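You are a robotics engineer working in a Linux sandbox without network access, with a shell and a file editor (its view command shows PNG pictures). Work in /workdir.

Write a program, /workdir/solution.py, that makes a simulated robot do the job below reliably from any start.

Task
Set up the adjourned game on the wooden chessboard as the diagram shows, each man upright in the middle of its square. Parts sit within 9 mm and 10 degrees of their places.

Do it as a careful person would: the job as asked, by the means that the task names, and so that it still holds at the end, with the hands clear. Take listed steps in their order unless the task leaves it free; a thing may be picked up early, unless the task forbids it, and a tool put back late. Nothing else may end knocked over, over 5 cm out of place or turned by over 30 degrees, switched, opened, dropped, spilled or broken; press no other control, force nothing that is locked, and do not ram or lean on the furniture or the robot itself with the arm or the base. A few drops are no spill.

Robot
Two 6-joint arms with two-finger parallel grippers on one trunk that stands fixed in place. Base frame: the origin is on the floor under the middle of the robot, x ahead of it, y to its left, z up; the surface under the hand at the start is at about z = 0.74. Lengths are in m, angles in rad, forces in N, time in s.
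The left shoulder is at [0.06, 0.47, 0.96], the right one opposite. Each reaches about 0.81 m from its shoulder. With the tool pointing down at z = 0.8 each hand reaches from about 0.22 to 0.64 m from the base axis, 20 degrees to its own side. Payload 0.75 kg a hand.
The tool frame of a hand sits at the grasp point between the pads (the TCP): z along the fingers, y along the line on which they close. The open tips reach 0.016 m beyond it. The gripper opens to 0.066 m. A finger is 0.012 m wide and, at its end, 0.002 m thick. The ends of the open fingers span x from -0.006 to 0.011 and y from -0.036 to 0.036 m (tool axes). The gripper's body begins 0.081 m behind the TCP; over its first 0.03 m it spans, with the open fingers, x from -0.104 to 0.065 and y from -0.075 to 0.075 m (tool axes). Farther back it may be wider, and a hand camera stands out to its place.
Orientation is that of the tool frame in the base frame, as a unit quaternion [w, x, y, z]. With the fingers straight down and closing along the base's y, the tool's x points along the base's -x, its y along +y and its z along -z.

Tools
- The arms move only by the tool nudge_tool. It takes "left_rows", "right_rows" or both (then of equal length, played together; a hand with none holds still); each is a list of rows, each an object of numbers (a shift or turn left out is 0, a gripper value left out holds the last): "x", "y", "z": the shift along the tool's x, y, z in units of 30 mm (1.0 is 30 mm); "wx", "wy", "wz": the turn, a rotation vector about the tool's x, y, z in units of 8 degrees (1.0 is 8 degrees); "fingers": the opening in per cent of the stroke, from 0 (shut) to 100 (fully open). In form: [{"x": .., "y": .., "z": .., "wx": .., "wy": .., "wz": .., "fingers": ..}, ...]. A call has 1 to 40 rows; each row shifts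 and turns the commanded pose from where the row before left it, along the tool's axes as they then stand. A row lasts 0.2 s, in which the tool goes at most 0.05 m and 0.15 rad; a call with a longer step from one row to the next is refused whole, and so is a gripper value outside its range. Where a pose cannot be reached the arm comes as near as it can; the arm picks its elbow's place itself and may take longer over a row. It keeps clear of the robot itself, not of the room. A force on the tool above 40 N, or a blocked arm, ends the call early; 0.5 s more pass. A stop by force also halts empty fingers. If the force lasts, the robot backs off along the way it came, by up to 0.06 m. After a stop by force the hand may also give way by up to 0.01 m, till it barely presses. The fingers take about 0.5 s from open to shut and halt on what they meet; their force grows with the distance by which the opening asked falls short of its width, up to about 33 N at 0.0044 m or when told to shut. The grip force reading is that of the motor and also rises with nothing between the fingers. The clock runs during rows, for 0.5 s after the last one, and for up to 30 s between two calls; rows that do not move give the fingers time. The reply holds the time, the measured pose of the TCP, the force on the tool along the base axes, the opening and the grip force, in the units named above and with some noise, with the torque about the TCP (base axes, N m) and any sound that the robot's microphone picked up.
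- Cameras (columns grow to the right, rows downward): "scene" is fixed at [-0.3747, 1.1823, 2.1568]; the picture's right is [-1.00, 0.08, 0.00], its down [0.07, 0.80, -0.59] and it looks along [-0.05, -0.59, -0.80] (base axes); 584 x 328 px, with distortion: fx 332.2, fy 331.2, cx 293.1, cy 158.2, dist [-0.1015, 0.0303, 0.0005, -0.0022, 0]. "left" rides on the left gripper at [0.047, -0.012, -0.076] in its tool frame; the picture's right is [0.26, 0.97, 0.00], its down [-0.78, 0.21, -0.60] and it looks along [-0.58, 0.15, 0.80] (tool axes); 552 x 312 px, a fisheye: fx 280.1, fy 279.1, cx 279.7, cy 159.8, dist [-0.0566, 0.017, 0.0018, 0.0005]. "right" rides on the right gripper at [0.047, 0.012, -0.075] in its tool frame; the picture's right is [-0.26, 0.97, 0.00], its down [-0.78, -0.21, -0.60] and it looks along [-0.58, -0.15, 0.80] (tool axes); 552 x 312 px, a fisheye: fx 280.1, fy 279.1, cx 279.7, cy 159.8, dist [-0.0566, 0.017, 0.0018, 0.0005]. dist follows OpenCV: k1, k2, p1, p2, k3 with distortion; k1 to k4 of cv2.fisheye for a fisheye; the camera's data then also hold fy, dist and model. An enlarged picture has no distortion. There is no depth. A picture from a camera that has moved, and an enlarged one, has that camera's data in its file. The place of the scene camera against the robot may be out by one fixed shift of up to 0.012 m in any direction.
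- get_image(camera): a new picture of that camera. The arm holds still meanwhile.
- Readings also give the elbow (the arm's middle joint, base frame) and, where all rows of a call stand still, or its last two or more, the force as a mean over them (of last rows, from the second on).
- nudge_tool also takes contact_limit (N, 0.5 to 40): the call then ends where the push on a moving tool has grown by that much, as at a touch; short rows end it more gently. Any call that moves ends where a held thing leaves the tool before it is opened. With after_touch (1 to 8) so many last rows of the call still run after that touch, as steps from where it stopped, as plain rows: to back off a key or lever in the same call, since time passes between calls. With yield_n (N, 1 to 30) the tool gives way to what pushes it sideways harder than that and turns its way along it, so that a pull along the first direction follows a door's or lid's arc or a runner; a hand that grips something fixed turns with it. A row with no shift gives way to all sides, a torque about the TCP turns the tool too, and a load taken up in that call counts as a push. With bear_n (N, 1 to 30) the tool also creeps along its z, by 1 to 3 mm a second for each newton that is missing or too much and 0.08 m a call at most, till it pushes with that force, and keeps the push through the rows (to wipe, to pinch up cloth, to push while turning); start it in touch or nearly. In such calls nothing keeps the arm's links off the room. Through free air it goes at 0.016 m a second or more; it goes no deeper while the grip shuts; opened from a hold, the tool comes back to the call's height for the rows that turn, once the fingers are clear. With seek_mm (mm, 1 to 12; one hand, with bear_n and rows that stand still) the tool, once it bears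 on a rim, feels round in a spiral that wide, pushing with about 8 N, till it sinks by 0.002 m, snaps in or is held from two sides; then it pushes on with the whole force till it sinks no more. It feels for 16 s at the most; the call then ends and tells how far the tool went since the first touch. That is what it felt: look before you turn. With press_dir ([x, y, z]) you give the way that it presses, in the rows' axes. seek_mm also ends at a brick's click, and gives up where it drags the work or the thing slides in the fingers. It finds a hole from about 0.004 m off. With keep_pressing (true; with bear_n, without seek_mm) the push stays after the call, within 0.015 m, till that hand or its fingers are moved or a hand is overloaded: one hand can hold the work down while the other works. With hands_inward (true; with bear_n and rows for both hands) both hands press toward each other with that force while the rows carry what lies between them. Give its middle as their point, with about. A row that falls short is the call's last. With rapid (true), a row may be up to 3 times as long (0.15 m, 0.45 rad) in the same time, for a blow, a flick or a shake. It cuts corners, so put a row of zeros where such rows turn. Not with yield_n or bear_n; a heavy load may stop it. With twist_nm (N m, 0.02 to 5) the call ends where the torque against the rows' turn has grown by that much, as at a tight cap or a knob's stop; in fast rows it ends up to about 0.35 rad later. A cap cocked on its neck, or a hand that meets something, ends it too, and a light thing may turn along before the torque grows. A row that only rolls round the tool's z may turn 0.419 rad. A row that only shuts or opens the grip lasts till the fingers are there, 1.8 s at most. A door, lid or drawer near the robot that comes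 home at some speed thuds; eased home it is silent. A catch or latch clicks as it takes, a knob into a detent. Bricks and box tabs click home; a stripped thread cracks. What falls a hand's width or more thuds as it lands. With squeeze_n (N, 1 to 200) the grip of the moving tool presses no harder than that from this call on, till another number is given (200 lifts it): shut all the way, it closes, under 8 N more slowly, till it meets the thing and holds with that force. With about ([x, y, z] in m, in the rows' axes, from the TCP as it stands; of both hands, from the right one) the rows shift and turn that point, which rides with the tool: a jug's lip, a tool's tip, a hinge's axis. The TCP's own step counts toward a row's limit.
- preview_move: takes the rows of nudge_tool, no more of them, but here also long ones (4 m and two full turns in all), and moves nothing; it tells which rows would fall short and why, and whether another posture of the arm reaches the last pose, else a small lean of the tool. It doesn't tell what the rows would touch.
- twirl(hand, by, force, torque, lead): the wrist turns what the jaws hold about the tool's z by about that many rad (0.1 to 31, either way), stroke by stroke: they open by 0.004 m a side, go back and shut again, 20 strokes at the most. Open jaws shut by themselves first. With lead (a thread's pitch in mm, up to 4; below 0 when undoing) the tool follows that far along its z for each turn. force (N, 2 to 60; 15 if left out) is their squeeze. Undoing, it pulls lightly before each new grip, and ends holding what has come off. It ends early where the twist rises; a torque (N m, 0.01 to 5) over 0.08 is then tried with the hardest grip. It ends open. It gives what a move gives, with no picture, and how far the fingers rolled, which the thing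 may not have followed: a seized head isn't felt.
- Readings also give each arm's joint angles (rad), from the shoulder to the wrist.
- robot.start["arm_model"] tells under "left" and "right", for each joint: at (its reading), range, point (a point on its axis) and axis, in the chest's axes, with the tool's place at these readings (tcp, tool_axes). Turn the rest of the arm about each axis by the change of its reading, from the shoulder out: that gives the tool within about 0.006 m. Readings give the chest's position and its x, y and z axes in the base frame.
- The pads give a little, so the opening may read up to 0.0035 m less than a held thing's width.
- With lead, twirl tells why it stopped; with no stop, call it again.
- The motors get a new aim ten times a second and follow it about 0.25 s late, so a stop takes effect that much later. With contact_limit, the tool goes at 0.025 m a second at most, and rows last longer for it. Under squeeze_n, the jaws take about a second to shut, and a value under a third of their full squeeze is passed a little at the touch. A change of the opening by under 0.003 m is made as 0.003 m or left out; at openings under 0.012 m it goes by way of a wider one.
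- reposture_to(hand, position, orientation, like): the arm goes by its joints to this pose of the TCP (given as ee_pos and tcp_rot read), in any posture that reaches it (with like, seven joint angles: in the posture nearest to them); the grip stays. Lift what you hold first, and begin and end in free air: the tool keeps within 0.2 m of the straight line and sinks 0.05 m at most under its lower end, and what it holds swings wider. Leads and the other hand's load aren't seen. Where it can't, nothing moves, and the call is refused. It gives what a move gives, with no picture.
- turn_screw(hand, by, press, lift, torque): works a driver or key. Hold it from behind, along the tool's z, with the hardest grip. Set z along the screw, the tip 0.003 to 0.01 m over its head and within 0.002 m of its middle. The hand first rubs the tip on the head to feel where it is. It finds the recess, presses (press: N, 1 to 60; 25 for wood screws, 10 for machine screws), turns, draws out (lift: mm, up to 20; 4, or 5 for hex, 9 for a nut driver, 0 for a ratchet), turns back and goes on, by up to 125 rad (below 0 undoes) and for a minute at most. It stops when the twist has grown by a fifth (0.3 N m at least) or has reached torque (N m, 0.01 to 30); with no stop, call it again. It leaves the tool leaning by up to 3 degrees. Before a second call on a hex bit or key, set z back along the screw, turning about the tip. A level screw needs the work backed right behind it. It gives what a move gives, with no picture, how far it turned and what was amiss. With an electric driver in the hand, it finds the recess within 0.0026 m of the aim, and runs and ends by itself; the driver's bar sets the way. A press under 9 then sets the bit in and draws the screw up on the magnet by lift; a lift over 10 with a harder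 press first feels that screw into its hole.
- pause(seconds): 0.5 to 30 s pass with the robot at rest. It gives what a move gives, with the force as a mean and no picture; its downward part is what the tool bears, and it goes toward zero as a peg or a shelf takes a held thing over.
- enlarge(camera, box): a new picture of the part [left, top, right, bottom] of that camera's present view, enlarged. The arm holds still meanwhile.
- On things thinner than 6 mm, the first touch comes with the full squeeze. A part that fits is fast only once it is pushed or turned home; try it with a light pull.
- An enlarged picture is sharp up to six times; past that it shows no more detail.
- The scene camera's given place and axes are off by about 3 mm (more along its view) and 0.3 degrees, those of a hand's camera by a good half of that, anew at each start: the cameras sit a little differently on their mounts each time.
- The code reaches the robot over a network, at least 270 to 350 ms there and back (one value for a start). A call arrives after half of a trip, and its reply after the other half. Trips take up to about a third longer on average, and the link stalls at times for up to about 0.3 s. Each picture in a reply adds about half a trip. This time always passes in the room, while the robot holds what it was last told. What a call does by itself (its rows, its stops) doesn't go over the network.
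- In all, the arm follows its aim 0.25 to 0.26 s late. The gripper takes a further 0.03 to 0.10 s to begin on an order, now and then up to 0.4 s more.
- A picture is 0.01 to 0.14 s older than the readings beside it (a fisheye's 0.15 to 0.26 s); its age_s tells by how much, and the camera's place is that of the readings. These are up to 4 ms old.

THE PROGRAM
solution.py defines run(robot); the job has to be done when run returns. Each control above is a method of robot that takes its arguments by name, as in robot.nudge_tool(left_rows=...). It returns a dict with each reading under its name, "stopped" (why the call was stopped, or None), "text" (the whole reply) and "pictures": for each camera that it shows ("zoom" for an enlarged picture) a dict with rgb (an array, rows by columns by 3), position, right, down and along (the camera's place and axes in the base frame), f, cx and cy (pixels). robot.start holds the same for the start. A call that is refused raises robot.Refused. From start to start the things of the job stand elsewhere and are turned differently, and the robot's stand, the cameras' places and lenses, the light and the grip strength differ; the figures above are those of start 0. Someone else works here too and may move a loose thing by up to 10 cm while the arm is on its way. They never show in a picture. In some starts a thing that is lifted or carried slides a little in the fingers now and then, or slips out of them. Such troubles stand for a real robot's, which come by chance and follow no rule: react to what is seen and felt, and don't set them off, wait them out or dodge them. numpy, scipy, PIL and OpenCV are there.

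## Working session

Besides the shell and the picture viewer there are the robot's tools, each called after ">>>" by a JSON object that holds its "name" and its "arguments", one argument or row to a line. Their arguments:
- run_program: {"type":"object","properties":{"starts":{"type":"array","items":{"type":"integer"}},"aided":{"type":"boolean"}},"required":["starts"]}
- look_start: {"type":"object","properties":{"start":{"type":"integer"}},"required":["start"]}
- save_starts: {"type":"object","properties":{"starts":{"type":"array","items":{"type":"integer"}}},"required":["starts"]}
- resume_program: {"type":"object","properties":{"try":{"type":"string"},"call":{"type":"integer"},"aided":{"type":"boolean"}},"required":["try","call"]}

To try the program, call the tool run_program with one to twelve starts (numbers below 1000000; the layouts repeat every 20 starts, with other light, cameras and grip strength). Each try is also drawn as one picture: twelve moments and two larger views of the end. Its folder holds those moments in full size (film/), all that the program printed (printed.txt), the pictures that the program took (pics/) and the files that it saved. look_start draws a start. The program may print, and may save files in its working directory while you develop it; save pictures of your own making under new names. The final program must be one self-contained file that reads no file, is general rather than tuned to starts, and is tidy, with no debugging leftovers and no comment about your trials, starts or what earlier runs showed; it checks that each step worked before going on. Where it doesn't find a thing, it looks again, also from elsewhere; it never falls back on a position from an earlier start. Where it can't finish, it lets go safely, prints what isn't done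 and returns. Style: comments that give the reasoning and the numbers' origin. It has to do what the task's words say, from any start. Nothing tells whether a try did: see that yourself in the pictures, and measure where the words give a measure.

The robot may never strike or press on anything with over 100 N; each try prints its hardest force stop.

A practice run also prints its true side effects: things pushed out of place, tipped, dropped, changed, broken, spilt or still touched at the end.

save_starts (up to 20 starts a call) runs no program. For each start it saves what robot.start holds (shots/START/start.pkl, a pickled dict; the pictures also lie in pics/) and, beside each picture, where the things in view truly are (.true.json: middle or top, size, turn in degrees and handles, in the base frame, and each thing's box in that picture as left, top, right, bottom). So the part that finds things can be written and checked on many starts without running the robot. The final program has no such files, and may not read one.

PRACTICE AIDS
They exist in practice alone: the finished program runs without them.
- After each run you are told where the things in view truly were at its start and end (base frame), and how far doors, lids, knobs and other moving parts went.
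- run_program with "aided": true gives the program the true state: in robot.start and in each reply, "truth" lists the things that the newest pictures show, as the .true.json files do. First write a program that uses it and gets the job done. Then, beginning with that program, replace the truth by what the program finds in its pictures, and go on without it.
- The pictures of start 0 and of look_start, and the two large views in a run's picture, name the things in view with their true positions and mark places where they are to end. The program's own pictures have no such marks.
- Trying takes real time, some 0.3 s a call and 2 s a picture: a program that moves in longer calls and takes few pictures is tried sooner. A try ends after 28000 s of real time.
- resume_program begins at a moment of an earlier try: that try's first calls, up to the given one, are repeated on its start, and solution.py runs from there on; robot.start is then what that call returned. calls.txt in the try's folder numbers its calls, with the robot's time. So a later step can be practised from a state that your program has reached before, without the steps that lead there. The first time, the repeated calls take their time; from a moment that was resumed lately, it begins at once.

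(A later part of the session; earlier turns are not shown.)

```bash
cd /workdir && wc -l src/* && cat dev/build.sh && cat src/10_geometry.py src/20_view.py
```

```text
  138 src/10_geometry.py
  195 src/20_view.py
  348 src/30_arm.py
  140 src/40_board.py
  101 src/45_diagram.py
  192 src/50_men.py
  141 src/55_table.py
  169 src/60_plan.py
  193 src/65_body.py
  219 src/70_job.py
 1836 total
#!/bin/sh
cd /workdir; if [ $# -gt 0 ]; then cat src/*.py dev/common.py "$@" > solution.py; else cat src/*.py > solution.py; fi; python3 -c "import solution"
import collections
import copy
import itertools

import cv2
import numpy as np
from scipy import ndimage, optimize
from scipy.spatial.transform import Rotation

MM = 0.001
DEG = np.pi / 180
UP = np.array([0.0, 0.0, 1.0])


class Trouble(Exception):
    """A step did not work; the text tells what was seen or felt."""


# ---------------------------------------------------------------------------
# Geometry
# ---------------------------------------------------------------------------

def turn(vector):
    """The rotation matrix of a rotation vector."""
    return cv2.Rodrigues(np.asarray(vector, float))[0]


def turn_vector(rot):
    return Rotation.from_matrix(rot).as_rotvec()


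def norm(v):
    return np.linalg.norm(v, axis=-1)


def apart(a, b):
    """The distance as seen from above."""
    return norm((a - b)[..., :2])


def unit(v):
    return v / (norm(v)[..., None] + 1e-12)


def wrap(angle):
    return (angle + np.pi) % (2 * np.pi) - np.pi


def level(heading):
    """The level unit vector that points along this heading."""
    return np.array([np.cos(heading), np.sin(heading), 0.0])


def heading_of(v):
    return np.arctan2(v[1], v[0])


def angle_about(axis, a, b):
    """The turn about an axis that brings a into line with b."""
    return np.arctan2(np.linalg.det([axis, a, b]), a @ b - (axis @ a) * (axis @ b))


def hand_axes(heading, lean):
    """Tool axes with the fingers closing along a level line.

    The hand's camera faces along the heading, and the fingertips swing that
    way from straight down by the lean.
    """
    return turn(UP * heading) @ turn([0, -lean, 0]) @ np.diag([-1.0, 1.0, -1.0])


class Pose:
    """A place and axes; `a @ b` chains poses or carries points out of a's frame."""

    def __init__(self, pos=(0, 0, 0), rot=np.eye(3)):
        self.pos, self.rot = np.array(pos, float), np.array(rot, float)

    def __matmul__(self, other):
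        if isinstance(other, Pose):
            return Pose(self @ other.pos, self.rot @ other.rot)
        return np.asarray(other, float) @ self.rot.T + self.pos

    def inverse(self):
        return Pose(-self.pos @ self.rot, self.rot.T)

    def shifted(self, by):
        return Pose(self.pos + by, self.rot)

    def spun(self, angle):
        return Pose(self.pos, self.rot @ turn(UP * angle))

    def step_to(self, other):
        """The shift and turn (base axes) that lead to the other pose."""
        return np.r_[other.pos - self.pos, turn_vector(other.rot @ self.rot.T)]

    def stepped(self, step):
        return Pose(self.pos + step[:3], turn(step[3:]) @ self.rot)


def swing(point, vector):
    """The motion that turns by a rotation vector about a point."""
    rot = turn(vector)
    return Pose(point - rot @ point, rot)


def flat_grid(xs, ys):
    """Points in the plane z = 0: one row for each y."""
    return np.stack([*np.meshgrid(xs, ys), np.zeros((len(ys), len(xs)))], axis=-1)


def level_grid(half, step):
    """Shifts that fill a level square."""
    line = (np.arange(round(2 * half / step)) + 0.5) * step - half
    return flat_grid(line, line).reshape(-1, 3)


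def rectangle(half_x, half_y):
    """Points 3 mm apart along the sides of a level rectangle."""
    corners = flat_grid([-half_x, half_x], [-half_y, half_y]).reshape(4, 3)[[0, 1, 3, 2, 0]]
    return np.concatenate([np.linspace(a, b, int(norm(b - a) / (3 * MM)))
                           for a, b in zip(corners, corners[1:])])


def sample(image, pixels):
    """The image's values at pixel places of any array shape, interpolated."""
    flat = np.asarray(pixels, np.float32).reshape(-1, 2)
    table = np.zeros((len(flat) // 256 + 1, 256, 2), np.float32)
    table.reshape(-1, 2)[:len(flat)] = flat
    values = cv2.remap(image, table, None, cv2.INTER_LINEAR, borderMode=cv2.BORDER_REPLICATE)
    channels = image.shape[2:]
    return values.reshape(-1, *channels)[:len(flat)].reshape(np.shape(pixels)[:-1] + channels)


def mapped(homography, points):
    full = np.asarray(points, float) @ homography[:, :2].T + homography[:, 2]
    return full[..., :2] / full[..., 2:]


# ---------------------------------------------------------------------------
# Pictures and chequered patterns in them
# ---------------------------------------------------------------------------

def hulls(sections):
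    """The outlines of a body's convex parts, one between each two of its cross-sections."""
    whole = np.rint(sections).astype(np.int32)
    return [cv2.convexHull(whole[i:i + 2].reshape(-1, 2)) for i in range(len(whole) - 1)]


def clearness(across, along):
    """From 0 to 1, by the squared slopes of colour across a line and along it.

    It is a half for an edge 16 degrees askew, or as faint as a picture's grain.
    """
    return across / (across + 12 * along + 0.006 ** 2)


def slopes_of_colour(rgb):
    """How brightness and two hues change along x and along y: six channels.

    Logarithms make an edge in the shade count like one in the light. Hue
    is grainier than brightness, but a shadow doesn't change it.
    """
    mix = np.float32([[1, 1, 1], [5, -5, 0], [2.5, 2.5, -5]]) / 3
    colour = cv2.GaussianBlur(cv2.transform(np.log(rgb + 60), mix), (0, 0), 1.2)
    return np.dstack([cv2.Sobel(colour, cv2.CV_32F, *order) / 8 for order in ((1, 0), (0, 1))])


def edge_maps(slopes):
    """For 12 directions of the normal: how clear an edge there is within a few pixels."""
    by_x, by_y = slopes[..., :3], slopes[..., 3:]
    xx, xy, yy = (by_x * by_x).sum(axis=2), (by_x * by_y).sum(axis=2), (by_y * by_y).sum(axis=2)
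    disc = cv2.getStructuringElement(cv2.MORPH_ELLIPSE, (7, 7))
    maps = []
    for angle in np.arange(12) * np.pi / 12:
        x, y, _ = level(angle).tolist()
        across = np.maximum(xx * x * x + 2 * xy * x * y + yy * y * y, 0)
        beside = [np.roll(across, (side * round(y), side * round(x)), (0, 1)) for side in (-1, 1)]
        edges = (across >= np.maximum(*beside)) * clearness(across, xx + yy - across)
        maps.append(cv2.blur(cv2.dilate(edges, disc), (3, 3)))
    return np.array(maps)


class View:
    """An enlarged picture (so without distortion) and where it was taken from."""

    def __init__(self, picture, pose):
        self.rgb = np.asarray(picture["rgb"], np.float32)
        self.gray = self.rgb.mean(axis=2)
        self.slopes_of_colour = slopes_of_colour(self.rgb)
        self.edge_maps = edge_maps(self.slopes_of_colour)
        self.focal = picture["f"]
        self.centre = np.array([picture["cx"], picture["cy"]])
        self.pose = pose
        # 1 where the picture shows the room, 0 at its rim and on the fingers.
        self.clear = np.zeros(self.gray.shape, np.float32)
        self.clear[3:-3, 3:-3] = 1

    def project(self, points):
        local = (np.asarray(points) - self.pose.pos) @ self.pose.rot
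        return self.centre + self.focal * local[..., :2] / np.maximum(local[..., 2:], MM)

    def slopes(self, points, about):
        """How the points' pixels change as they shift, and turn about a point: n x 2 x 6."""
        small, ways = 1e-5, np.eye(3)[:, None]
        changes = np.r_[ways + 0 * points, np.cross(ways, points - about)]
        return (self.project(points + small * changes) - self.project(points)).transpose(1, 2, 0) / small

    def on_level(self, pixels, z):
        """Where the rays through these pixels meet the level plane at height z."""
        flat = (np.asarray(pixels) - self.centre) / self.focal
        rays = flat @ self.pose.rot[:, :2].T + self.pose.rot[:, 2]
        return self.pose.pos + rays * (z - self.pose.pos[2]) / np.minimum(rays[..., 2:], -1e-3)

    def shows(self, points):
        return sample(self.clear, self.project(points)) > 0.99

    def hide(self, sections, margin):
        """Marks what a body covers, and a margin (rad) round it, as not seen."""
        for hull in hulls(np.clip(self.project(sections), -2e4, 2e4)):
            cv2.fillConvexPoly(self.clear, hull, 0)
            cv2.polylines(self.clear, [hull], True, 0, int(2 * margin * self.focal) + 1)

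    def without(self, men):
        """The same picture with these men marked as not seen."""
        view = copy.copy(self)
        view.clear = self.clear.copy()
        for man in men:
            if self.shows(man.points).any():
                view.hide(man.pose @ man.kind.sections, margin=0.005)
        return view

    def plane_pose(self, points, pixels):
        """The pose, in the camera's frame, of a plane with these points on it."""
        lens = np.array([[self.focal, 0, self.centre[0]], [0, self.focal, self.centre[1]], [0, 0, 1]])
        points = np.c_[points, np.zeros(len(points))]
        _, rot, pos = cv2.solvePnP(points, pixels, lens, None, flags=cv2.SOLVEPNP_SQPNP)
        rot, pos = cv2.solvePnPRefineLM(points, pixels, lens, None, rot, pos)
        return Pose(pos[:, 0], turn(rot))


def find_crossings(gray):
    """Points where four squares meet: their pixels and the two edges' directions."""
    blurred = cv2.GaussianBlur(gray, (0, 0), 2.0)
    xx, yy, xy = (cv2.Sobel(blurred, cv2.CV_32F, *order) for order in ((2, 0), (0, 2), (1, 1)))
    saddle = np.sqrt(np.maximum(xy * xy - xx * yy, 0))[6:-6, 6:-6]
    rows, columns = np.nonzero((saddle == cv2.dilate(saddle, np.ones((7, 7)))) & (saddle > 0.8))
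    strongest = np.argsort(-saddle[rows, columns])[:2500]
    if len(strongest) == 0:
        return np.zeros((3, 0, 2))
    soft = cv2.GaussianBlur(gray, (0, 0), 1.0)
    pixels = np.float32(np.c_[columns, rows][strongest, None] + 6)
    until = (cv2.TERM_CRITERIA_COUNT + cv2.TERM_CRITERIA_EPS, 20, 0.01)
    pixels = cv2.cornerSubPix(soft, pixels, (4, 4), (-1, -1), until)[:, 0].astype(float)
    # A ring round a true crossing looks the same after half a turn, and
    # changes once from dark to light in that half.
    angles = np.arange(32) * np.pi / 16
    ring = sample(soft, pixels[:, None] + 5 * np.c_[np.cos(angles), np.sin(angles)])
    even, odd = ring[:, :16] + ring[:, 16:], ring[:, :16] - ring[:, 16:]
    even -= (even.max(axis=1, keepdims=True) + even.min(axis=1, keepdims=True)) / 2
    after = np.roll(even, -1, axis=1)
    rises, falls = (even <= 0) & (after > 0), (even > 0) & (after <= 0)
    contrast = even.std(axis=1)
    good = (norm(odd) / 4 < 0.35 * contrast) & (rises.sum(axis=1) == 1) & (contrast > 3)
    edges = []
    for change in (rises, falls):
        at = np.arange(len(pixels)), change.argmax(axis=1)
        angle = (at[1] + even[at] / (even[at] - after[at] + 1e-9)) * np.pi / 16
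        edges.append(np.c_[np.cos(angle), np.sin(angle)][good])
    return pixels[good], edges[0], edges[1]


def first_square(seed, pixels, edges, free):
    """Four crossings round one square, anticlockwise as seen, or None."""
    offsets = pixels - pixels[seed]
    lengths, ways = norm(offsets), unit(offsets)
    near = []
    for own, other in (edges, edges[::-1]):
        # The next crossing along an edge has its dark and light sides swapped.
        fits = (np.abs(ways @ own[seed]) > 0.985) & (np.abs((ways * other).sum(axis=1)) > 0.985)
        choice = np.flatnonzero(fits & free & (lengths > 9))
        if len(choice) == 0:
            return None
        near.append(choice[lengths[choice].argmin()])
    if np.linalg.det(offsets[near]) > 0:
        near.reverse()
    misses = norm(offsets - offsets[near].sum(axis=0))
    corners = [seed, *near, misses.argmin()]
    if misses.min() > 0.3 * lengths[near].min() or len(set(corners)) < 4:
        return None
    return dict(zip([(0, 0), (1, 0), (0, 1), (1, 1)], corners))


def find_chequers(gray):
    """Each chequered patch as (whole-number places on its grid, pixels), largest first."""
    pixels, *edges = find_crossings(gray)
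    free = np.ones(len(pixels), bool)
    patches = []
    for seed in range(len(pixels)):
        members = first_square(seed, pixels, edges, free) if free[seed] else None
        while members:
            places, chosen = np.array(list(members), float), list(members.values())
            # Crossings are found to 0.1 px; one that is 0.8 px off is a stray.
            method = cv2.RANSAC if len(chosen) >= 9 else 0
            homography, kept = cv2.findHomography(places, pixels[chosen], method, 0.8)
            if homography is None or abs(np.linalg.det(homography)) < 1e-6:
                break
            exact = mapped(np.linalg.inv(homography), pixels)
            whole = np.rint(exact)
            beside = np.abs(whole[:, None] - places).max(axis=2).min(axis=1) <= (2 if method else 1)
            fits = free & beside & (np.abs(exact - whole).max(axis=1) < (0.06 if method else 0.1))
            grown = {**{tuple(whole[i]): i for i in np.flatnonzero(fits)}, **members}
            if len(grown) == len(members):
                kept = kept[:, 0] > 0
                if method and kept.sum() >= 9:
                    patches.append((places[kept], pixels[chosen][kept]))
                    free[chosen] = False
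                break
            members = grown
    return sorted(patches, key=lambda patch: -len(patch[0]))


def grid_middle(places):
    """The middle one of a chessboard's 7 x 7 crossings, if the patch spans them all."""
    middle = []
    for along in places.T:
        lines, counts = np.unique(along, return_counts=True)
        lines = lines[counts >= 2]
        if len(lines) == 0 or np.ptp(lines) != 6:
            return None
        middle.append(lines[0] + 3)
    return np.array(middle)
```

```bash
cd /workdir && cat src/30_arm.py
```

```text
# ---------------------------------------------------------------------------
# The hand's shape (tool axes)
# ---------------------------------------------------------------------------

STROKE = 66 * MM
CAMERA_AT = np.array([47.15, 12.4, -75.55]) * MM    # the right one's; the left is its mirror
PAD = np.array([3.4, 0, 11.5]) * MM                 # the middle of the fingertips' grip
# A finger, measured in its camera's pictures. Each line has z, the span in x,
# and the span in y counted from the tip's inner face.
FINGER = np.array([[-81, -32, 32, 9, 42],
                   [-53, -26, 26, 8, 29],
                   [-20, -13, 17, 4.4, 14.5],
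                   [0, -6, 12, 2, 6.5],
                   [16, -1.3, 8.3, 0, 2]]) * MM
# The gripper's body as the robot's description gives it, drawn out to the wrist.
BODY = np.array([[-104, -75, -200], [65, 75, -81]]) * MM


def box_corners(low, high):
    return np.array(list(itertools.product(*zip(low, high))))


def finger_corners(opening, side):
    """The four corners of each of a finger's cross-sections."""
    return np.array([[(x, side * (opening / 2 + y), line[0]) for x in line[1:3] for y in line[3:]]
                     for line in FINGER])


def tip_corners(opening):
    return np.r_[finger_corners(opening, 1)[-1], finger_corners(opening, -1)[-1]]


def gap_to_hand(points, opening):
    """How near points in the tool's frame come to the fingers or the body."""
    x, y, z = points.T
    y = np.abs(y) - opening / 2
    low, high, inner, outer = (np.interp(z, FINGER[:, 0], edge) for edge in FINGER.T[1:])
    finger = np.c_[np.maximum(low - x, x - high), np.maximum(inner - y, y - outer), z - FINGER[-1, 0]]
    body = np.maximum(BODY[0] - points, points - BODY[1])
    return norm(np.maximum([finger, body], 0)).min(initial=1)


# ---------------------------------------------------------------------------
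# The arms
# ---------------------------------------------------------------------------

JOINTS = [0, 1, 3, 4, 5, 6]    # the third of the seven listed joints is fixed

# Measured by bringing each joint to one command from either side: it sags
# in step with its load, and friction stops it short by FRICTION (rad) and a
# share that grows with the load. Loads are counted as levers, in metres.
FRICTION = np.array([5, 3, 3, 2, 1, 5]) / 1000
FRICTION_BY_LOAD = 0.0155
SAG_BY_LOAD = 0.029


class Chain:
    """An arm's kinematics, with errors that make the real arm differ from the model.

    The errors are a small shift and turn before each joint and of the
    camera's mount (7 x 6 numbers), and each joint's give under its load (6).
    """

    def __init__(self, model, chest):
        self.zero = np.array(model["at"])[JOINTS]
        self.limits = np.array(model["range"])[JOINTS]
        self.limits[2, 1] = 2.62    # with the elbow folded farther, the arm meets itself
        self.points = chest @ np.array(model["point"])[JOINTS]
        self.axes = unit(np.array(model["axis"])[JOINTS] @ chest.rot.T)
        tool_axes = Rotation.from_matrix(np.array(model["tool_axes"]).T).as_matrix()
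        self.tool = chest @ Pose(model["tcp"], tool_axes)
        self.set_errors(np.zeros(48))

    def set_errors(self, errors):
        self.errors = errors
        *self.flaws, last = (swing(point, error[3:]).shifted(error[:3]) for point, error
                             in zip([*self.points, self.tool.pos], errors[:42].reshape(7, 6)))
        self.mount_flaw = self.tool.inverse() @ last @ self.tool

    def spread(self):
        """How large the errors may be, as a covariance.

        The robot's description speaks of 2 to 6 degrees and some millimetres:
        the degrees go to the joints' zeros, the millimetres to the arm's foot
        and the camera's mount, and the links between are nearly right.
        """
        loose, tight = np.repeat([3 * MM, 0.3 * DEG], 3), np.repeat([0.1 * MM, 0.03 * DEG], 3)
        spread = np.diag(np.r_[loose, np.tile(tight, 5), loose, [0.02] * 6] ** 2)
        for joint, (axis, size) in enumerate(zip(self.axes, [1, 1, 1, 3, 2, 2])):
            block = slice(6 * joint + 3, 6 * joint + 6)
            spread[block, block] += np.outer(axis, axis) * (size * DEG) ** 2
        return spread

    def walk(self, angles):
        """The tool's pose; the turn and place of each joint and the tool; the joints' axes."""
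        frame, rots, places = Pose(), [], []
        for flaw, point, axis, angle in zip(self.flaws, self.points, self.axes, angles - self.zero):
            frame = frame @ flaw
            rots.append(frame.rot)
            places.append(frame @ point)
            frame = frame @ swing(point, axis * angle)
        tool = frame @ self.tool
        axes = np.einsum("jab,jb->ja", rots, self.axes)
        return tool, np.array([*rots, frame.rot]), np.array([*places, tool.pos]), axes

    def loads(self, angles):
        """Each joint's lever to the hand's weight; the shoulder bears the elbow's too."""
        tool, _, places, axes = self.walk(angles)
        levers = (places[4] + tool.pos) / 2 - places[:6]
        levers[1] += places[2] - places[1]
        return axes[:, 1] * levers[:, 0] - axes[:, 0] * levers[:, 1]

    def state(self, angles):
        """The tool's pose and its derivatives by the joint angles and by the errors."""
        loads = self.loads(angles)
        tool, rots, places, axes = self.walk(angles + self.errors[42:] * loads)
        by_angle = np.c_[np.cross(axes, tool.pos - places[:6]), axes].T
        by_flaw = np.zeros((6, 7, 6))
        by_flaw[:3, :, :3] = by_flaw[3:, :, 3:] = rots.transpose(1, 0, 2)
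        by_flaw[:3, :, 3:] = np.cross(rots.transpose(0, 2, 1),
                                      (tool.pos - places)[:, None]).transpose(2, 0, 1)
        return tool, by_angle, np.c_[by_flaw.reshape(6, 42), by_angle * loads]

    def pose(self, angles):
        return self.walk(angles + self.errors[42:] * self.loads(angles))[0]

    def drawn_to(self, angles, pose, by_place, by_axes):
        """Joint angles between the given ones and those of a pose, weighted against 1."""
        tool, by_angle, _ = self.state(angles)
        weighted = by_angle.T * np.repeat([by_place, by_axes], 3) ** 2
        return angles + np.linalg.solve(weighted @ by_angle + np.eye(6), weighted @ tool.step_to(pose))

    def posture(self, goal, bend):
        """Roughly the joint angles at a pose, elbow up, or None.

        Elbow and wrist have to keep a bend (rad): where they are straight, a
        small step of the hand takes a wide swing of the joints.
        """
        axes, (shoulder, elbow, wrist) = self.axes, self.points[[1, 2, 4]]
        motion = self.flaws[0].inverse() @ goal @ self.tool.inverse()
        upper, fore, reach = elbow - shoulder, wrist - elbow, motion @ wrist - shoulder
        stretch = (reach @ reach - upper @ upper - fore @ fore) / (2 * norm(upper) * norm(fore))
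        if abs(stretch) > np.cos(bend):
            return None
        by = np.zeros(6)
        by[0] = angle_about(axes[0], wrist - shoulder, reach)
        by[2] = np.arccos(stretch) - angle_about(axes[2], upper, fore)
        by[1] = angle_about(axes[1], upper + turn(axes[2] * by[2]) @ fore, reach @ turn(axes[0] * by[0]))
        rest = turn(-axes[1] * (by[1] + by[2])) @ turn(-axes[0] * by[0]) @ motion.rot
        pitch = np.arccos(np.clip(axes[3] @ rest @ axes[5], -1, 1))
        by[4] = pitch - angle_about(axes[4], axes[3], axes[5])
        by[3] = angle_about(axes[3], turn(axes[4] * by[4]) @ axes[5], rest @ axes[5])
        by[5] = angle_about(axes[5], turn(axes[3] * by[3]) @ axes[4] @ rest, axes[4])
        by[1:] -= (self.errors.reshape(8, 6)[1:6, 3:] * axes[1:]).sum(axis=1)
        angles = wrap(self.zero + by)
        spare = np.minimum(angles - self.limits[:, 0], self.limits[:, 1] - angles).min()
        return angles if pitch > bend and spare > bend / 5 else None


def camera_pose(picture):
    axes = np.c_[picture["right"], picture["down"], picture["along"]]
    return Pose(picture["position"], Rotation.from_matrix(axes).as_matrix())


class Arm:
    """One arm with its hand and camera. Its poses are true ones, not readings."""

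    def __init__(self, robot, side):
        self.robot, self.side = robot, side
        self.other = None
        start = robot.start
        chest = Pose(start["chest position"], np.array(start["chest axes"]).T)
        self.as_read = Chain(start["arm_model"][side], chest)
        self.real = Chain(start["arm_model"][side], chest)
        self.shoulder = self.as_read.points[1]
        self.take_readings(start)
        self.command = self.as_read.pose(self.angles)
        # For each joint: how far the robot's command has drifted from ours,
        # its sag by load and a factor on its friction; and their covariance.
        self.drive = np.tile([0, SAG_BY_LOAD, 1], (6, 1))
        self.drive_doubt = np.tile(np.diag([0.004, 0.01, 0.3]) ** 2, (6, 1, 1))
        self.lens = start["pictures"][side]
        told = camera_pose(self.lens)
        self.told_mount = Pose(CAMERA_AT * [1, -np.sign(self.shoulder[1]), 1],
                               self.as_read.tool.rot.T @ told.rot)
        # The camera's told place is out by one fixed shift along the base axes.
        self.told_shift = told.pos - (self.command @ self.told_mount).pos

    def take_readings(self, reply):
        w, x, y, z = reply[self.side + "_tcp_rot"]
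        read = Pose(reply[self.side + "_ee_pos"], Rotation.from_quat([x, y, z, w]).as_matrix())
        angles = np.array(reply[self.side + "_joint angles"])[JOINTS]
        # The angles (to 0.5 mrad), the place (0.1 mm) and the axes (1 mrad)
        # are rounded apart, so together they tell more than each alone.
        self.angles = self.as_read.drawn_to(angles, read, 5, 0.5)
        self.opening = reply[self.side + "_opening"]
        # Friction shows mostly in the level forces; upward it feigns 2.5 N at most.
        self.touches = reply[self.side + "_contact_force"][2] > 4

    @property
    def pose(self):
        return self.real.pose(self.angles)

    @property
    def mount(self):
        return self.real.mount_flaw @ self.told_mount

    def outward(self, point):
        """The heading from the shoulder to a point."""
        return heading_of(point - self.shoulder)

    def reaches(self, pose, bend=0.28):
        return self.real.posture(pose, bend) is not None

    def line(self, start, goal, pace):
        """Joint angles, one set a row, that take the TCP straight to a pose, or None.

        The wrist's joints go evenly, which keeps them from ever being
        straight; the other three keep the TCP on its line.
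        """
        end = self.real.posture(goal, bend=0.15)
        if end is None:
            return None
        for _ in range(6):
            end = self.real.drawn_to(end, goal, 300, 100)
        first = self.real.pose(start).pos
        count = int(max(norm(goal.pos - first) / pace, np.abs(end - start).max() / 0.12)) + 1
        path = []
        for share in np.arange(1, count + 1) / count:
            angles = start + share * (end - start)
            for _ in range(4):
                tool, by_angle, _ = self.real.state(angles)
                miss = first + share * (goal.pos - first) - tool.pos
                angles[:3] += np.clip(np.linalg.solve(by_angle[:3, :3], miss), -0.3, 0.3)
            if norm(miss) > 2 * MM:
                return None
            path.append(angles)
        return path

    def send(self, rows, **options):
        try:
            reply = self.robot.nudge_tool(**{self.side + "_rows": rows}, **options)
        except self.robot.Refused as why:
            return {"stopped": f"refused: {why}"}
        self.take_readings(reply)
        self.other.take_readings(reply)
        return reply

    def rows_for(self, commands):
        """Rows that lead the commanded pose through these joint angles."""
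        rows, at = [], self.command
        for angles in commands:
            step = at.step_to(self.as_read.pose(angles))
            parts = int(max(norm(step[:3]) / 0.049, norm(step[3:]) / 0.148)) + 1
            for _ in range(parts):
                units = np.r_[step[:3] @ at.rot / 0.03, step[3:] @ at.rot / (8 * DEG)] / parts
                rows.append(dict(zip(("x", "y", "z", "wx", "wy", "wz"), map(float, units))))
                at = at.stepped(step / parts)
        return rows

    def drive_terms(self, angles, ways):
        loads = self.as_read.loads(angles)
        return np.c_[np.ones(6), loads, -ways * (FRICTION + FRICTION_BY_LOAD * np.abs(loads))]

    def command_for(self, angles, ways=0):
        """The command that lets joints going these ways (+1, -1) come to rest at these angles."""
        return angles - (self.drive_terms(angles, ways) * self.drive).sum(axis=1)

    def follow(self, *legs, may_touch=False):
        """Goes along lists of joint angles, making up for the joints' sag and friction."""
        commands, end = [], self.angles
        for leg in legs:
            ways = np.clip(np.diff([end, *leg], axis=0) / 0.0006, -1, 1)
            commands += [self.command_for(angles, way) for angles, way in zip(leg, ways)]
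            commands.append(commands[-1])    # lets the joints catch up, so no corner is cut
            end = leg[-1]
        # The last row takes away the joints' lead, so that they don't creep on.
        eased = self.command_for(end)
        rows = self.rows_for([*commands, eased])
        for first in range(0, len(rows), 40):
            why = self.send(rows[first:first + 40])["stopped"]
            if why:
                break
        # Sag and friction leave a centimetre or two degrees at most.
        if why or norm(self.pose.step_to(self.real.pose(end)) / np.repeat([25 * MM, 5 * DEG], 3)) > 1:
            self.command = self.as_read.pose(self.command_for(self.angles))    # the robot resets it too
            self.drive_doubt[:, 0, 0] += 0.015 ** 2
            raise Trouble(f"the {self.side} arm didn't get there ({why or 'it fell short'})")
        # A Kalman filter learns from where the joints that had to move came
        # to rest. That scatters by 2 mrad, and the command drifts by 0.7 a call.
        self.drive_doubt[:, 0, 0] += 0.0007 ** 2
        terms = self.drive_terms(end, ways[-1])
        for joint in np.flatnonzero((np.abs(ways[-1]) == 1) & (not (may_touch or self.touches))):
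            shared = self.drive_doubt[joint] @ terms[joint]
            gain = shared / (terms[joint] @ shared + 0.002 ** 2)
            self.drive[joint] += gain * np.clip((self.angles - end)[joint], -0.04, 0.04)
            self.drive_doubt[joint] -= np.outer(gain, shared)
        self.command = self.as_read.pose(eased + self.drive[:, 0])
        self.drive[:, 0] = 0

    def move(self, goal, pace=0.03, may_touch=False):
        """Goes straight to a pose, by at most `pace` metres a row."""
        path = self.line(self.angles, goal, pace)
        if path is None:
            raise Trouble(f"the {self.side} arm can't reach {goal.pos.round(3)}")
        self.follow(path, may_touch=may_touch)

    def settle(self, goal, within=1.2 * MM):
        """Goes slowly to a pose nearby, and again while the readings show a miss.

        A joint that sticks may jump past, so each try asks a little less. A
        hand that rests on something is not pushed on.
        """
        for attempt in range(9):
            allowed = 2.5 * MM if self.touches else within + attempt * 0.2 * MM
            if norm(self.pose @ PAD - goal @ PAD) < allowed:
                return
            if self.touches and attempt > 1:
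                break
            self.move(goal, pace=0.008)
        raise Trouble(f"the {self.side} hand stays short of {goal.pos.round(3)}")

    def set_fingers(self, opening, **options):
        self.send([{"fingers": float(np.clip(100 * opening / STROKE, 0, 100))}], **options)

    def look(self, at=None, width=1.3):
        """An enlarged picture about `width` rad across, toward a point or straight ahead."""
        lens, camera = self.lens, self.pose @ self.mount
        way = UP if at is None else unit(camera.inverse() @ at)
        # In a fisheye the distance from the picture's middle goes with the angle.
        middle = [lens["cx"], lens["cy"]] + lens["f"] * np.arccos(way[2]) * unit(way[:2])
        size = np.array(lens["rgb"].shape[1::-1])
        middle = np.clip(middle, 10, size - 10)
        half = np.minimum(lens["f"] * width / 2, np.minimum(middle, size - middle))
        box = [int(edge) for edge in np.r_[middle - half, middle + half]]
        return self.view_of(self.robot.enlarge(camera=self.side, box=box)["pictures"]["zoom"])

    def view_of(self, picture):
        # The picture's own pose is a fresher reading of the hand than the last move's.
        told = camera_pose(picture).shifted(-self.told_shift) @ self.told_mount.inverse()
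        self.angles = self.as_read.drawn_to(self.angles, told, 20, 20)
        hand = self.pose
        view = View(picture, hand @ self.mount)
        for side in (-1, 1):
            view.hide(hand @ finger_corners(self.opening, side), margin=0.015)
        return view
```

```bash
cd /workdir && cat src/65_body.py
```

```text
# ---------------------------------------------------------------------------
# Getting about, and looking
# ---------------------------------------------------------------------------

NO_LOAD = np.zeros((0, 3))
HAND_CORNERS = np.r_[box_corners(*BODY), tip_corners(STROKE)]


def aimed_at(spot, heading, lean, distance):
    """The hand's pose from which its camera sees a spot between the fingertips."""
    rot = hand_axes(heading, lean)
    sight = CAMERA_AT * [1, 0, 1] + distance * turn([0, -27 * DEG, 0]) @ UP
    return Pose(spot - rot @ sight, rot)


class Pilot:
    """Takes the hands about, one at a time, above all men wherever they may be by now."""

    def __init__(self, table):
        self.table = table

    def too_low_by(self, hand, load):
        return max(self.table.top + CLEAR_HEIGHT - (hand @ np.r_[HAND_CORNERS, load])[:, 2].min(), 0)

    def raised(self, hand, load=NO_LOAD):
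        return hand.shifted(UP * self.too_low_by(hand, load))

    def is_clear(self, arm, leg, load):
        return all(self.too_low_by(hand, load) < 6 * MM and self.table.gap(hand, arm.opening) > 4 * MM
                   for hand in map(arm.real.pose, leg))

    def route(self, arm, goal, load=NO_LOAD):
        """Legs that go up, across and down, or None."""
        start, end = self.raised(arm.pose, load), self.raised(goal, load)
        up = [start] if start.pos[2] > arm.pose.pos[2] + 3 * MM else []
        down = [goal] if end.pos[2] > goal.pos[2] + MM else []
        heading = arm.outward((start.pos + end.pos) / 2)
        drawn_in = Pose(arm.shoulder + 0.38 * level(heading), hand_axes(heading, 0))
        for across in ([end], [drawn_in, end]):
            legs = []
            for pose in up + across + down:
                leg = arm.line(legs[-1][-1] if legs else arm.angles, pose, 0.035 if pose in across else 0.02)
                if leg is None or pose in across and not self.is_clear(arm, leg, load):
                    break
                legs.append(leg)
            else:
                return legs
        return None

    def travel(self, arm, goal, load=NO_LOAD):
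        legs = self.route(arm, goal, load)
        if legs is None:
            raise Trouble(f"the {arm.side} arm has no clear way to {goal.pos.round(3)}")
        arm.follow(*legs)

    def park(self, arm):
        """Takes a hand up in front of its shoulder, out of the other's way."""
        rest = Pose(arm.shoulder * [1, 1.05, 1] + [0.27, 0, 0.06], hand_axes(0, 0))
        if norm(arm.pose.pos - rest.pos) > 0.04:
            self.travel(arm, rest)

    def visit(self, arm, *poses):
        """Takes the open hand to the first of these poses that it can reach; tells if it did."""
        for pose in poses:
            if arm.reaches(pose, bend=0.45) and self.table.gap(pose, STROKE) > 20 * MM:
                self.park(arm.other)
                try:
                    self.travel(arm, pose)
                except Trouble as trouble:
                    print(f"{trouble}; looking from elsewhere")
                    continue
                if arm.opening < STROKE - 3 * MM:
                    arm.set_fingers(STROKE)
                return True
        return False


class Scout:
    """Finds the board, the diagram and the men with the hands' cameras."""

    def __init__(self, arms, table, pilot):
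        self.arms, self.table, self.board, self.pilot = arms, table, table.board, pilot
        self.given_up = collections.Counter()    # men that were looked for everywhere

    def by_distance(self, spot):
        return sorted(self.arms, key=lambda arm: apart(arm.shoulder, spot))

    def find_board(self, arm):
        """Looks till one picture spans all the board's ranks and files: its pose, and that picture."""
        spots = itertools.cycle(flat_grid([0.4, 0.55, 0.3], [0, -0.2, 0.2]).reshape(-1, 3))
        spot = self.board.pose.pos if self.board.pose else None
        for attempt in range(15):
            spot = next(spots) if spot is None else spot
            heading = arm.outward(spot)
            out = min(apart(spot, arm.shoulder) - 0.18, 0.48) - 0.03 * (attempt % 3)
            place = arm.shoulder + out * level(heading + (0, 10, -10, 20, -20)[attempt % 5] * DEG)
            place[2] = TABLE_Z + 0.3
            self.pilot.visit(arm, Pose(place, hand_axes(heading_of(spot - place), 10 * DEG)))
            view = arm.look(width=1.5)
            spot, pose = self.board.pose_in(view)
            if pose:
                return pose, view
        raise Trouble("the wooden board was not found")

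    def calibrate(self, arm):
        """Sights the board from poses that differ in every joint, which tells the arm's errors."""
        pose, view = self.find_board(arm)
        self.board.pose = self.board.pose or pose
        self.board.sight(arm, view, pose)
        views = []
        heading, out = arm.outward(pose.pos), apart(pose.pos, arm.shoulder)
        for back, side, up, twist, lean in [
                (0.16, 0, 0.22, 0, 0), (0.07, 0.14, 0.2, -80, -8), (0.1, 0.1, 0.14, -45, 0),
                (0.2, 0.12, 0.13, -35, 15), (0.22, 0, 0.13, 0, 30), (0.2, -0.12, 0.2, 40, 5),
                (0.08, -0.14, 0.13, 75, 0), (0.02, 0, 0.15, 0, -25), (0.1, 0, 0.12, 0, 8)]:
            places = [self.board.pose.pos + turn(UP * heading) @ [-max(back, out - reach), side, up]
                      for reach in (0.54, 0.46)]
            axes = hand_axes(heading + twist * DEG, lean * DEG)
            if self.pilot.visit(arm, *(Pose(place, axes) for place in places)):
                view = arm.look()
                if self.board.sight(arm, view, self.board.pose):
                    views.append(view)
        if len(views) < 3:
            raise Trouble(f"the {arm.side} camera saw too little of the board")
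        return views

    def read_diagram(self, arm):
        """Reads the position off the sheet, till each square's reading leads by two pictures."""
        votes = {square: collections.Counter() for square in itertools.product(range(8), repeat=2)}
        sheet, unread = None, list(votes)
        # Till the sheet is found, the view swings ever wider from straight across the board.
        for attempt, swung in enumerate([0, -20, 20, 0, -40, 40, -10, 10, -60, 60, 0, -30, 30, -80, 80]):
            place = self.board.pose.pos + [-0.04, (0.1, 0.04, 0.16, 0.22)[attempt % 4], 0.26 - attempt % 3 * 0.03]
            place += max(apart(place, arm.shoulder) - 0.62, 0) * -level(arm.outward(place))
            if sheet is None:
                spot = place + 0.35 * level(swung * DEG) - UP * 0.12
            else:
                spot = sheet @ np.r_[(np.mean(unread, axis=0) - 3.5) * PRINTED_SQUARE / 2, 0]
            if self.pilot.visit(arm, Pose(place, hand_axes(heading_of(spot - place), 38 * DEG))):
                view = arm.look(spot, width=0.8)
                seen = diagram_in(view)
                sheet = seen or sheet
                for square, ink in printed_squares(view, seen).items() if seen else ():
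                    votes[square].update({letter_for(ink)} - {None})
            unread = [square for square, count in votes.items()
                      if 2 * max(count.values(), default=0) - count.total() < 2]
            if not unread:
                letters = {square: max(count, key=count.get) for square, count in votes.items()}
                self.table.position = {square: letter for square, letter in letters.items() if letter}
                paper = flat_grid(*np.linspace(*SHEET, 20).T).reshape(-1, 3) * PRINTED_SQUARE
                self.table.fixtures = np.r_[PLATFORM, sheet @ paper]
                return
        raise Trouble("the diagram could not be read")

    def views_of(self, spot):
        """Pictures of a spot from up to four sides; the farther arm helps if the nearer can't."""
        views = []
        for arm in self.by_distance(spot):
            for twist in (-75, -25, 25, 75) if len(views) < 3 else ():
                poses = [aimed_at(spot, arm.outward(spot) + share * twist * DEG, lean * DEG, distance)
                         for share in (1, 0.6) for lean, distance in [(5, 0.26), (20, 0.29), (-10, 0.26)]]
                if self.pilot.visit(arm, *poses):
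                    views.append(self.board.align(arm.look(spot, width=1.05)))
        return views

    def survey(self, *spots):
        shots = [(self.views_of(spot), spot) for spot in (np.r_[spot[:2], self.table.top] for spot in spots)]
        for find in (self.table.find_trays, self.table.find_standing, self.table.find_fallen):
            for views, spot in shots:
                if len(views) > 1:
                    find(views, spot)

    def look_round(self, *spots):
        """Takes stock round these spots, and ever farther from them while a man is missing."""
        self.survey(*spots)
        others = self.board.pose.pos + flat_grid([-0.15, 0.02, 0.19], np.arange(-2, 3) * 0.2).reshape(-1, 3)
        for spot in sorted(others, key=lambda other: apart(np.array(spots), other).min()):
            if not self.table.missing - self.given_up:
                return
            self.survey(spot)
        self.given_up = self.table.missing

    def follow_board(self):
        """Finds the board again after it was moved; the men on it have gone along."""
        pose, _ = self.find_board(self.by_distance(self.board.pose.pos)[0])
        pose.pos[2] = self.table.top
        for man in self.table.men:
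            on_board = self.board.pose.inverse() @ man.pose
            if np.abs(on_board.pos).max() < BOARD_HALF:
                man.pose = pose @ on_board
        self.board.pose, self.board.has_moved = pose, False
```

```bash
cd /workdir && cat src/70_job.py
```

```text
# ---------------------------------------------------------------------------
# Moving one man
# ---------------------------------------------------------------------------

class Move:
    """Carries out a plan, checking each step in a picture."""

    def __init__(self, plan, table, pilot):
        self.plan, self.table, self.pilot = plan, table, pilot
        self.arm, self.man, self.kind = plan.arm, plan.man, plan.man.kind
        self.held = None    # the man's pose in the tool's frame, while the hand has him

    def look(self, at):
        return self.table.board.align(self.arm.look(at, width=0.9))

    def locate(self, doubt):
        """Checks in a new picture that the man is about where he should be, and notes just where."""
        view = self.look(self.man.middle)
        score, pose = self.man.refit([view.without(self.table.others(self.man))], doubt)
        if score < SEEN - 0.04:
            self.table.phantoms.append(self.man.middle)
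            raise Trouble(f"the {self.man} is not seen at {self.man.pose.pos.round(3)}")
        self.man.pose = pose
        return view

    def see_in_hand(self):
        """Notes how the man sits in the fingers now, as he may have slid."""
        view, hand = self.look(self.arm.pose @ self.held @ self.kind.middle), self.arm.pose
        pose, (x, y, z) = hand @ self.held, hand.rot.T
        turns = [2 * DEG * x, 6 * DEG * y] + [10 * DEG * pose.rot[:, 2]] * (not self.kind.is_round)
        freedom = freedom_of(pose, hand @ PAD, [2 * MM * x, MM * y, 2 * MM * z], turns)
        score, seen = fit([view], self.kind, pose, freedom, reach=3 * MM)
        if score < SEEN + 0.08:    # he may have swung far about the pads
            swung = [swing(hand @ PAD, y * angle * DEG) @ pose for angle in range(-90, 91, 10)]
            score, seen = best_of(fit([view], self.kind, start, freedom, reach=3 * MM) for start in swung)
        if score > SEEN:
            self.held = hand.inverse() @ seen
        return view.without([Man(self.man.letter, hand @ self.held)])

    def pick_up(self):
        arm, man, grip = self.arm, self.man, self.plan.grip
        self.pilot.park(arm.other)
        self.pilot.travel(arm, backed_off(man.pose @ grip))
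        arm.set_fingers(self.plan.opening)
        self.table.check_room(self.locate(doubt=4 * MM), man.pose @ grip @ PAD)
        arm.settle(man.pose @ grip)
        self.locate(doubt=2 * MM)
        arm.settle(man.pose @ grip, within=1.8 * MM)
        arm.set_fingers(0, squeeze_n=15)    # a hundred times a man's weight
        # The pads give, so the opening reads up to 3.5 mm less than the man's width.
        if abs(arm.opening + 1 * MM - width_in(self.kind, grip)) > 4 * MM:
            self.table.phantoms.append(man.middle)
            raise Trouble(f"the fingers shut to {arm.opening / MM:.0f} mm, which doesn't fit the {man}")
        self.held = arm.pose.inverse() @ man.pose
        self.table.men.remove(man)

    def resting(self, goal):
        """The hand's pose that rests the man at his goal; if he has swung, it rights him where it can."""
        planned = goal @ self.plan.grip
        axis = (planned @ self.held).rot[:, 2]
        righting = unit(np.cross(axis, goal.rot[:, 2])) * np.arccos(min(axis @ goal.rot[:, 2], 1))
        for share in (1, 0.7, 0.4, 0):
            rot = turn(share * righting) @ planned.rot @ self.held.rot
            on_rim = 0 if is_lying(goal) else self.kind.radius * norm(rot[:2, 2])
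            hand = Pose(goal.pos + UP * on_rim, rot) @ self.held.inverse()
            if ((1 - share) * norm(righting) < 15 * DEG and self.arm.reaches(hand, bend=0.2)
                    and self.table.gap(hand, self.plan.opening) > MM):
                return hand
        raise Trouble(f"the {self.man} has turned too far in the fingers")

    def bring_over(self, goal):
        load = self.held @ self.kind.points
        self.pilot.travel(self.arm, self.pilot.raised(self.resting(goal), load), load)

    def set_down(self, goal):
        arm = self.arm
        arm.move(self.resting(goal).shifted(UP * 14 * MM), pace=0.015)
        self.see_in_hand()
        hand = self.resting(goal)
        for _ in range(3):
            arm.settle(hand.shifted(UP * 6 * MM), within=1.5 * MM)
            arm.move(hand, pace=0.004, may_touch=True)
            if norm(arm.pose @ self.held.pos - hand @ self.held.pos) < 3 * MM:
                break
        self.man.pose = goal if is_lying(goal) else Pose(goal.pos).spun(heading_of((hand @ self.held).rot[:, 0]))
        self.table.men.append(self.man)
        self.let_go()

    def let_go(self):
        self.held = None
        self.arm.set_fingers(self.plan.opening)
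        if self.pilot.too_low_by(self.arm.pose, NO_LOAD) > 10 * MM:
            self.arm.move(backed_off(self.arm.pose), pace=0.015)

    def make(self):
        self.pick_up()
        self.bring_over(self.plan.goal)
        self.table.check_room(self.see_in_hand(), self.plan.goal.pos)
        if self.table.board.has_moved:
            raise Trouble("the board has been moved")
        self.set_down(self.plan.goal)
        self.locate(doubt=4 * MM)

    def give_up(self):
        """Frees the hand. A man that it still has goes back where he was, or else straight down."""
        if self.held and self.arm.opening > 3 * MM:
            try:
                self.bring_over(self.man.pose)
                self.set_down(self.man.pose)
            except Trouble as trouble:
                print(trouble)
        if self.held and self.arm.opening > 3 * MM:
            height = (self.arm.pose @ np.r_[self.held @ self.kind.points, HAND_CORNERS])[:, 2].min()
            self.arm.move(self.arm.pose.shifted(UP * (self.table.top + 2 * MM - height)), 0.008, may_touch=True)
        self.let_go()


# ---------------------------------------------------------------------------
# The job
# ---------------------------------------------------------------------------

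ALLOWED = 9 * MM    # the task's tolerance; a man who is seen off by half of it is set again


def name_of(square):
    return "abcdefgh"[square[0]] + str(square[1] + 1)


class Job:
    def __init__(self, robot):
        left, right = self.arms = Arm(robot, "left"), Arm(robot, "right")
        left.other, right.other = right, left
        self.board = Board(self.arms)
        self.table = Table(self.board)
        self.pilot = Pilot(self.table)
        self.scout = Scout(self.arms, self.table, self.pilot)
        self.tries = collections.Counter()    # carries by square
        self.failed = []                      # poses of the hand at which something went wrong

    def prepare(self):
        left, right = self.arms
        self.scout.calibrate(right)
        self.board.find_first_rank(self.scout.calibrate(left))
        self.scout.read_diagram(left)
        # Men that are not in play are kept on either side of a board.
        self.scout.look_round(*self.board.pose.pos + [[0.02, 0.29, 0], [0.02, -0.29, 0]])

    def urgency(self, square):
        """Far squares come first, as the hand leans low over nearer ones to reach them. Then by colour."""
        spot = self.board.middle_of(square)
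        return max(min(apart(arm.shoulder, spot) for arm in self.arms), 0.57), self.table.position[square]

    def next_plan(self):
        placed = {square: self.table.man_on(square, ALLOWED / 2) for square in self.table.position}
        squares = [square for square, man in placed.items() if not man and self.tries[square] < 10]
        # The fingers open 8 mm wider than the man on each side, or 4 mm if nothing else will do.
        for slack, square in itertools.product((16 * MM, 8 * MM), sorted(squares, key=self.urgency)[::-1]):
            letter, target = self.table.position[square], self.board.middle_of(square)
            facing = heading_of(self.board.pose.rot[:, 0]) + np.pi * letter.islower()
            men = [man for man in self.table.men if man.letter == letter and man not in placed.values()]
            for man in sorted(men, key=lambda man: apart(man.middle, target)):
                plan = Planner(self.arms, self.table, man, slack, self.failed).plan(target, facing)
                if plan:
                    self.tries[square] += 1
                    return plan
        return None

    def carry_out(self, plan):
        move = Move(plan, self.table, self.pilot)
        try:
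            move.make()
        except Trouble as trouble:
            print(f"{trouble}; looking again")
            self.failed.append(plan.arm.pose)
            move.give_up()
            if not self.board.has_moved:
                self.scout.look_round(self.failed[-1] @ PAD)

    def set_up(self):
        """Moves men till a fresh look at the whole board shows nothing more to do."""
        checked, setbacks = False, 0
        while setbacks + len(self.failed) < 25:
            try:
                if self.board.has_moved:
                    self.scout.follow_board()
                    checked, setbacks = False, setbacks + 1
                plan = self.next_plan()
                if plan:
                    checked = False
                    self.carry_out(plan)
                elif checked:
                    return
                else:
                    self.scout.look_round(*self.board.pose @ level_grid(4 * SQUARE, 4 * SQUARE))
                    checked = True
            except Trouble as trouble:
                print(trouble)
                setbacks += 1
        raise Trouble("too much has gone wrong")

    def finish(self):
        for arm in self.arms:
            try:
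                self.pilot.park(arm)
            except Trouble as trouble:
                print(f"Not done: taking the hand away, as {trouble}")
        for square, letter in self.table.position.items():
            if not self.table.man_on(square, ALLOWED):
                print(f"Not done: the {Man(letter, None)} is not on {name_of(square)}")


def run(robot):
    job = Job(robot)
    try:
        job.prepare()
        job.set_up()
    except Trouble as trouble:
        print(f"Not done: setting up the game, as {trouble}")
    job.finish()
```

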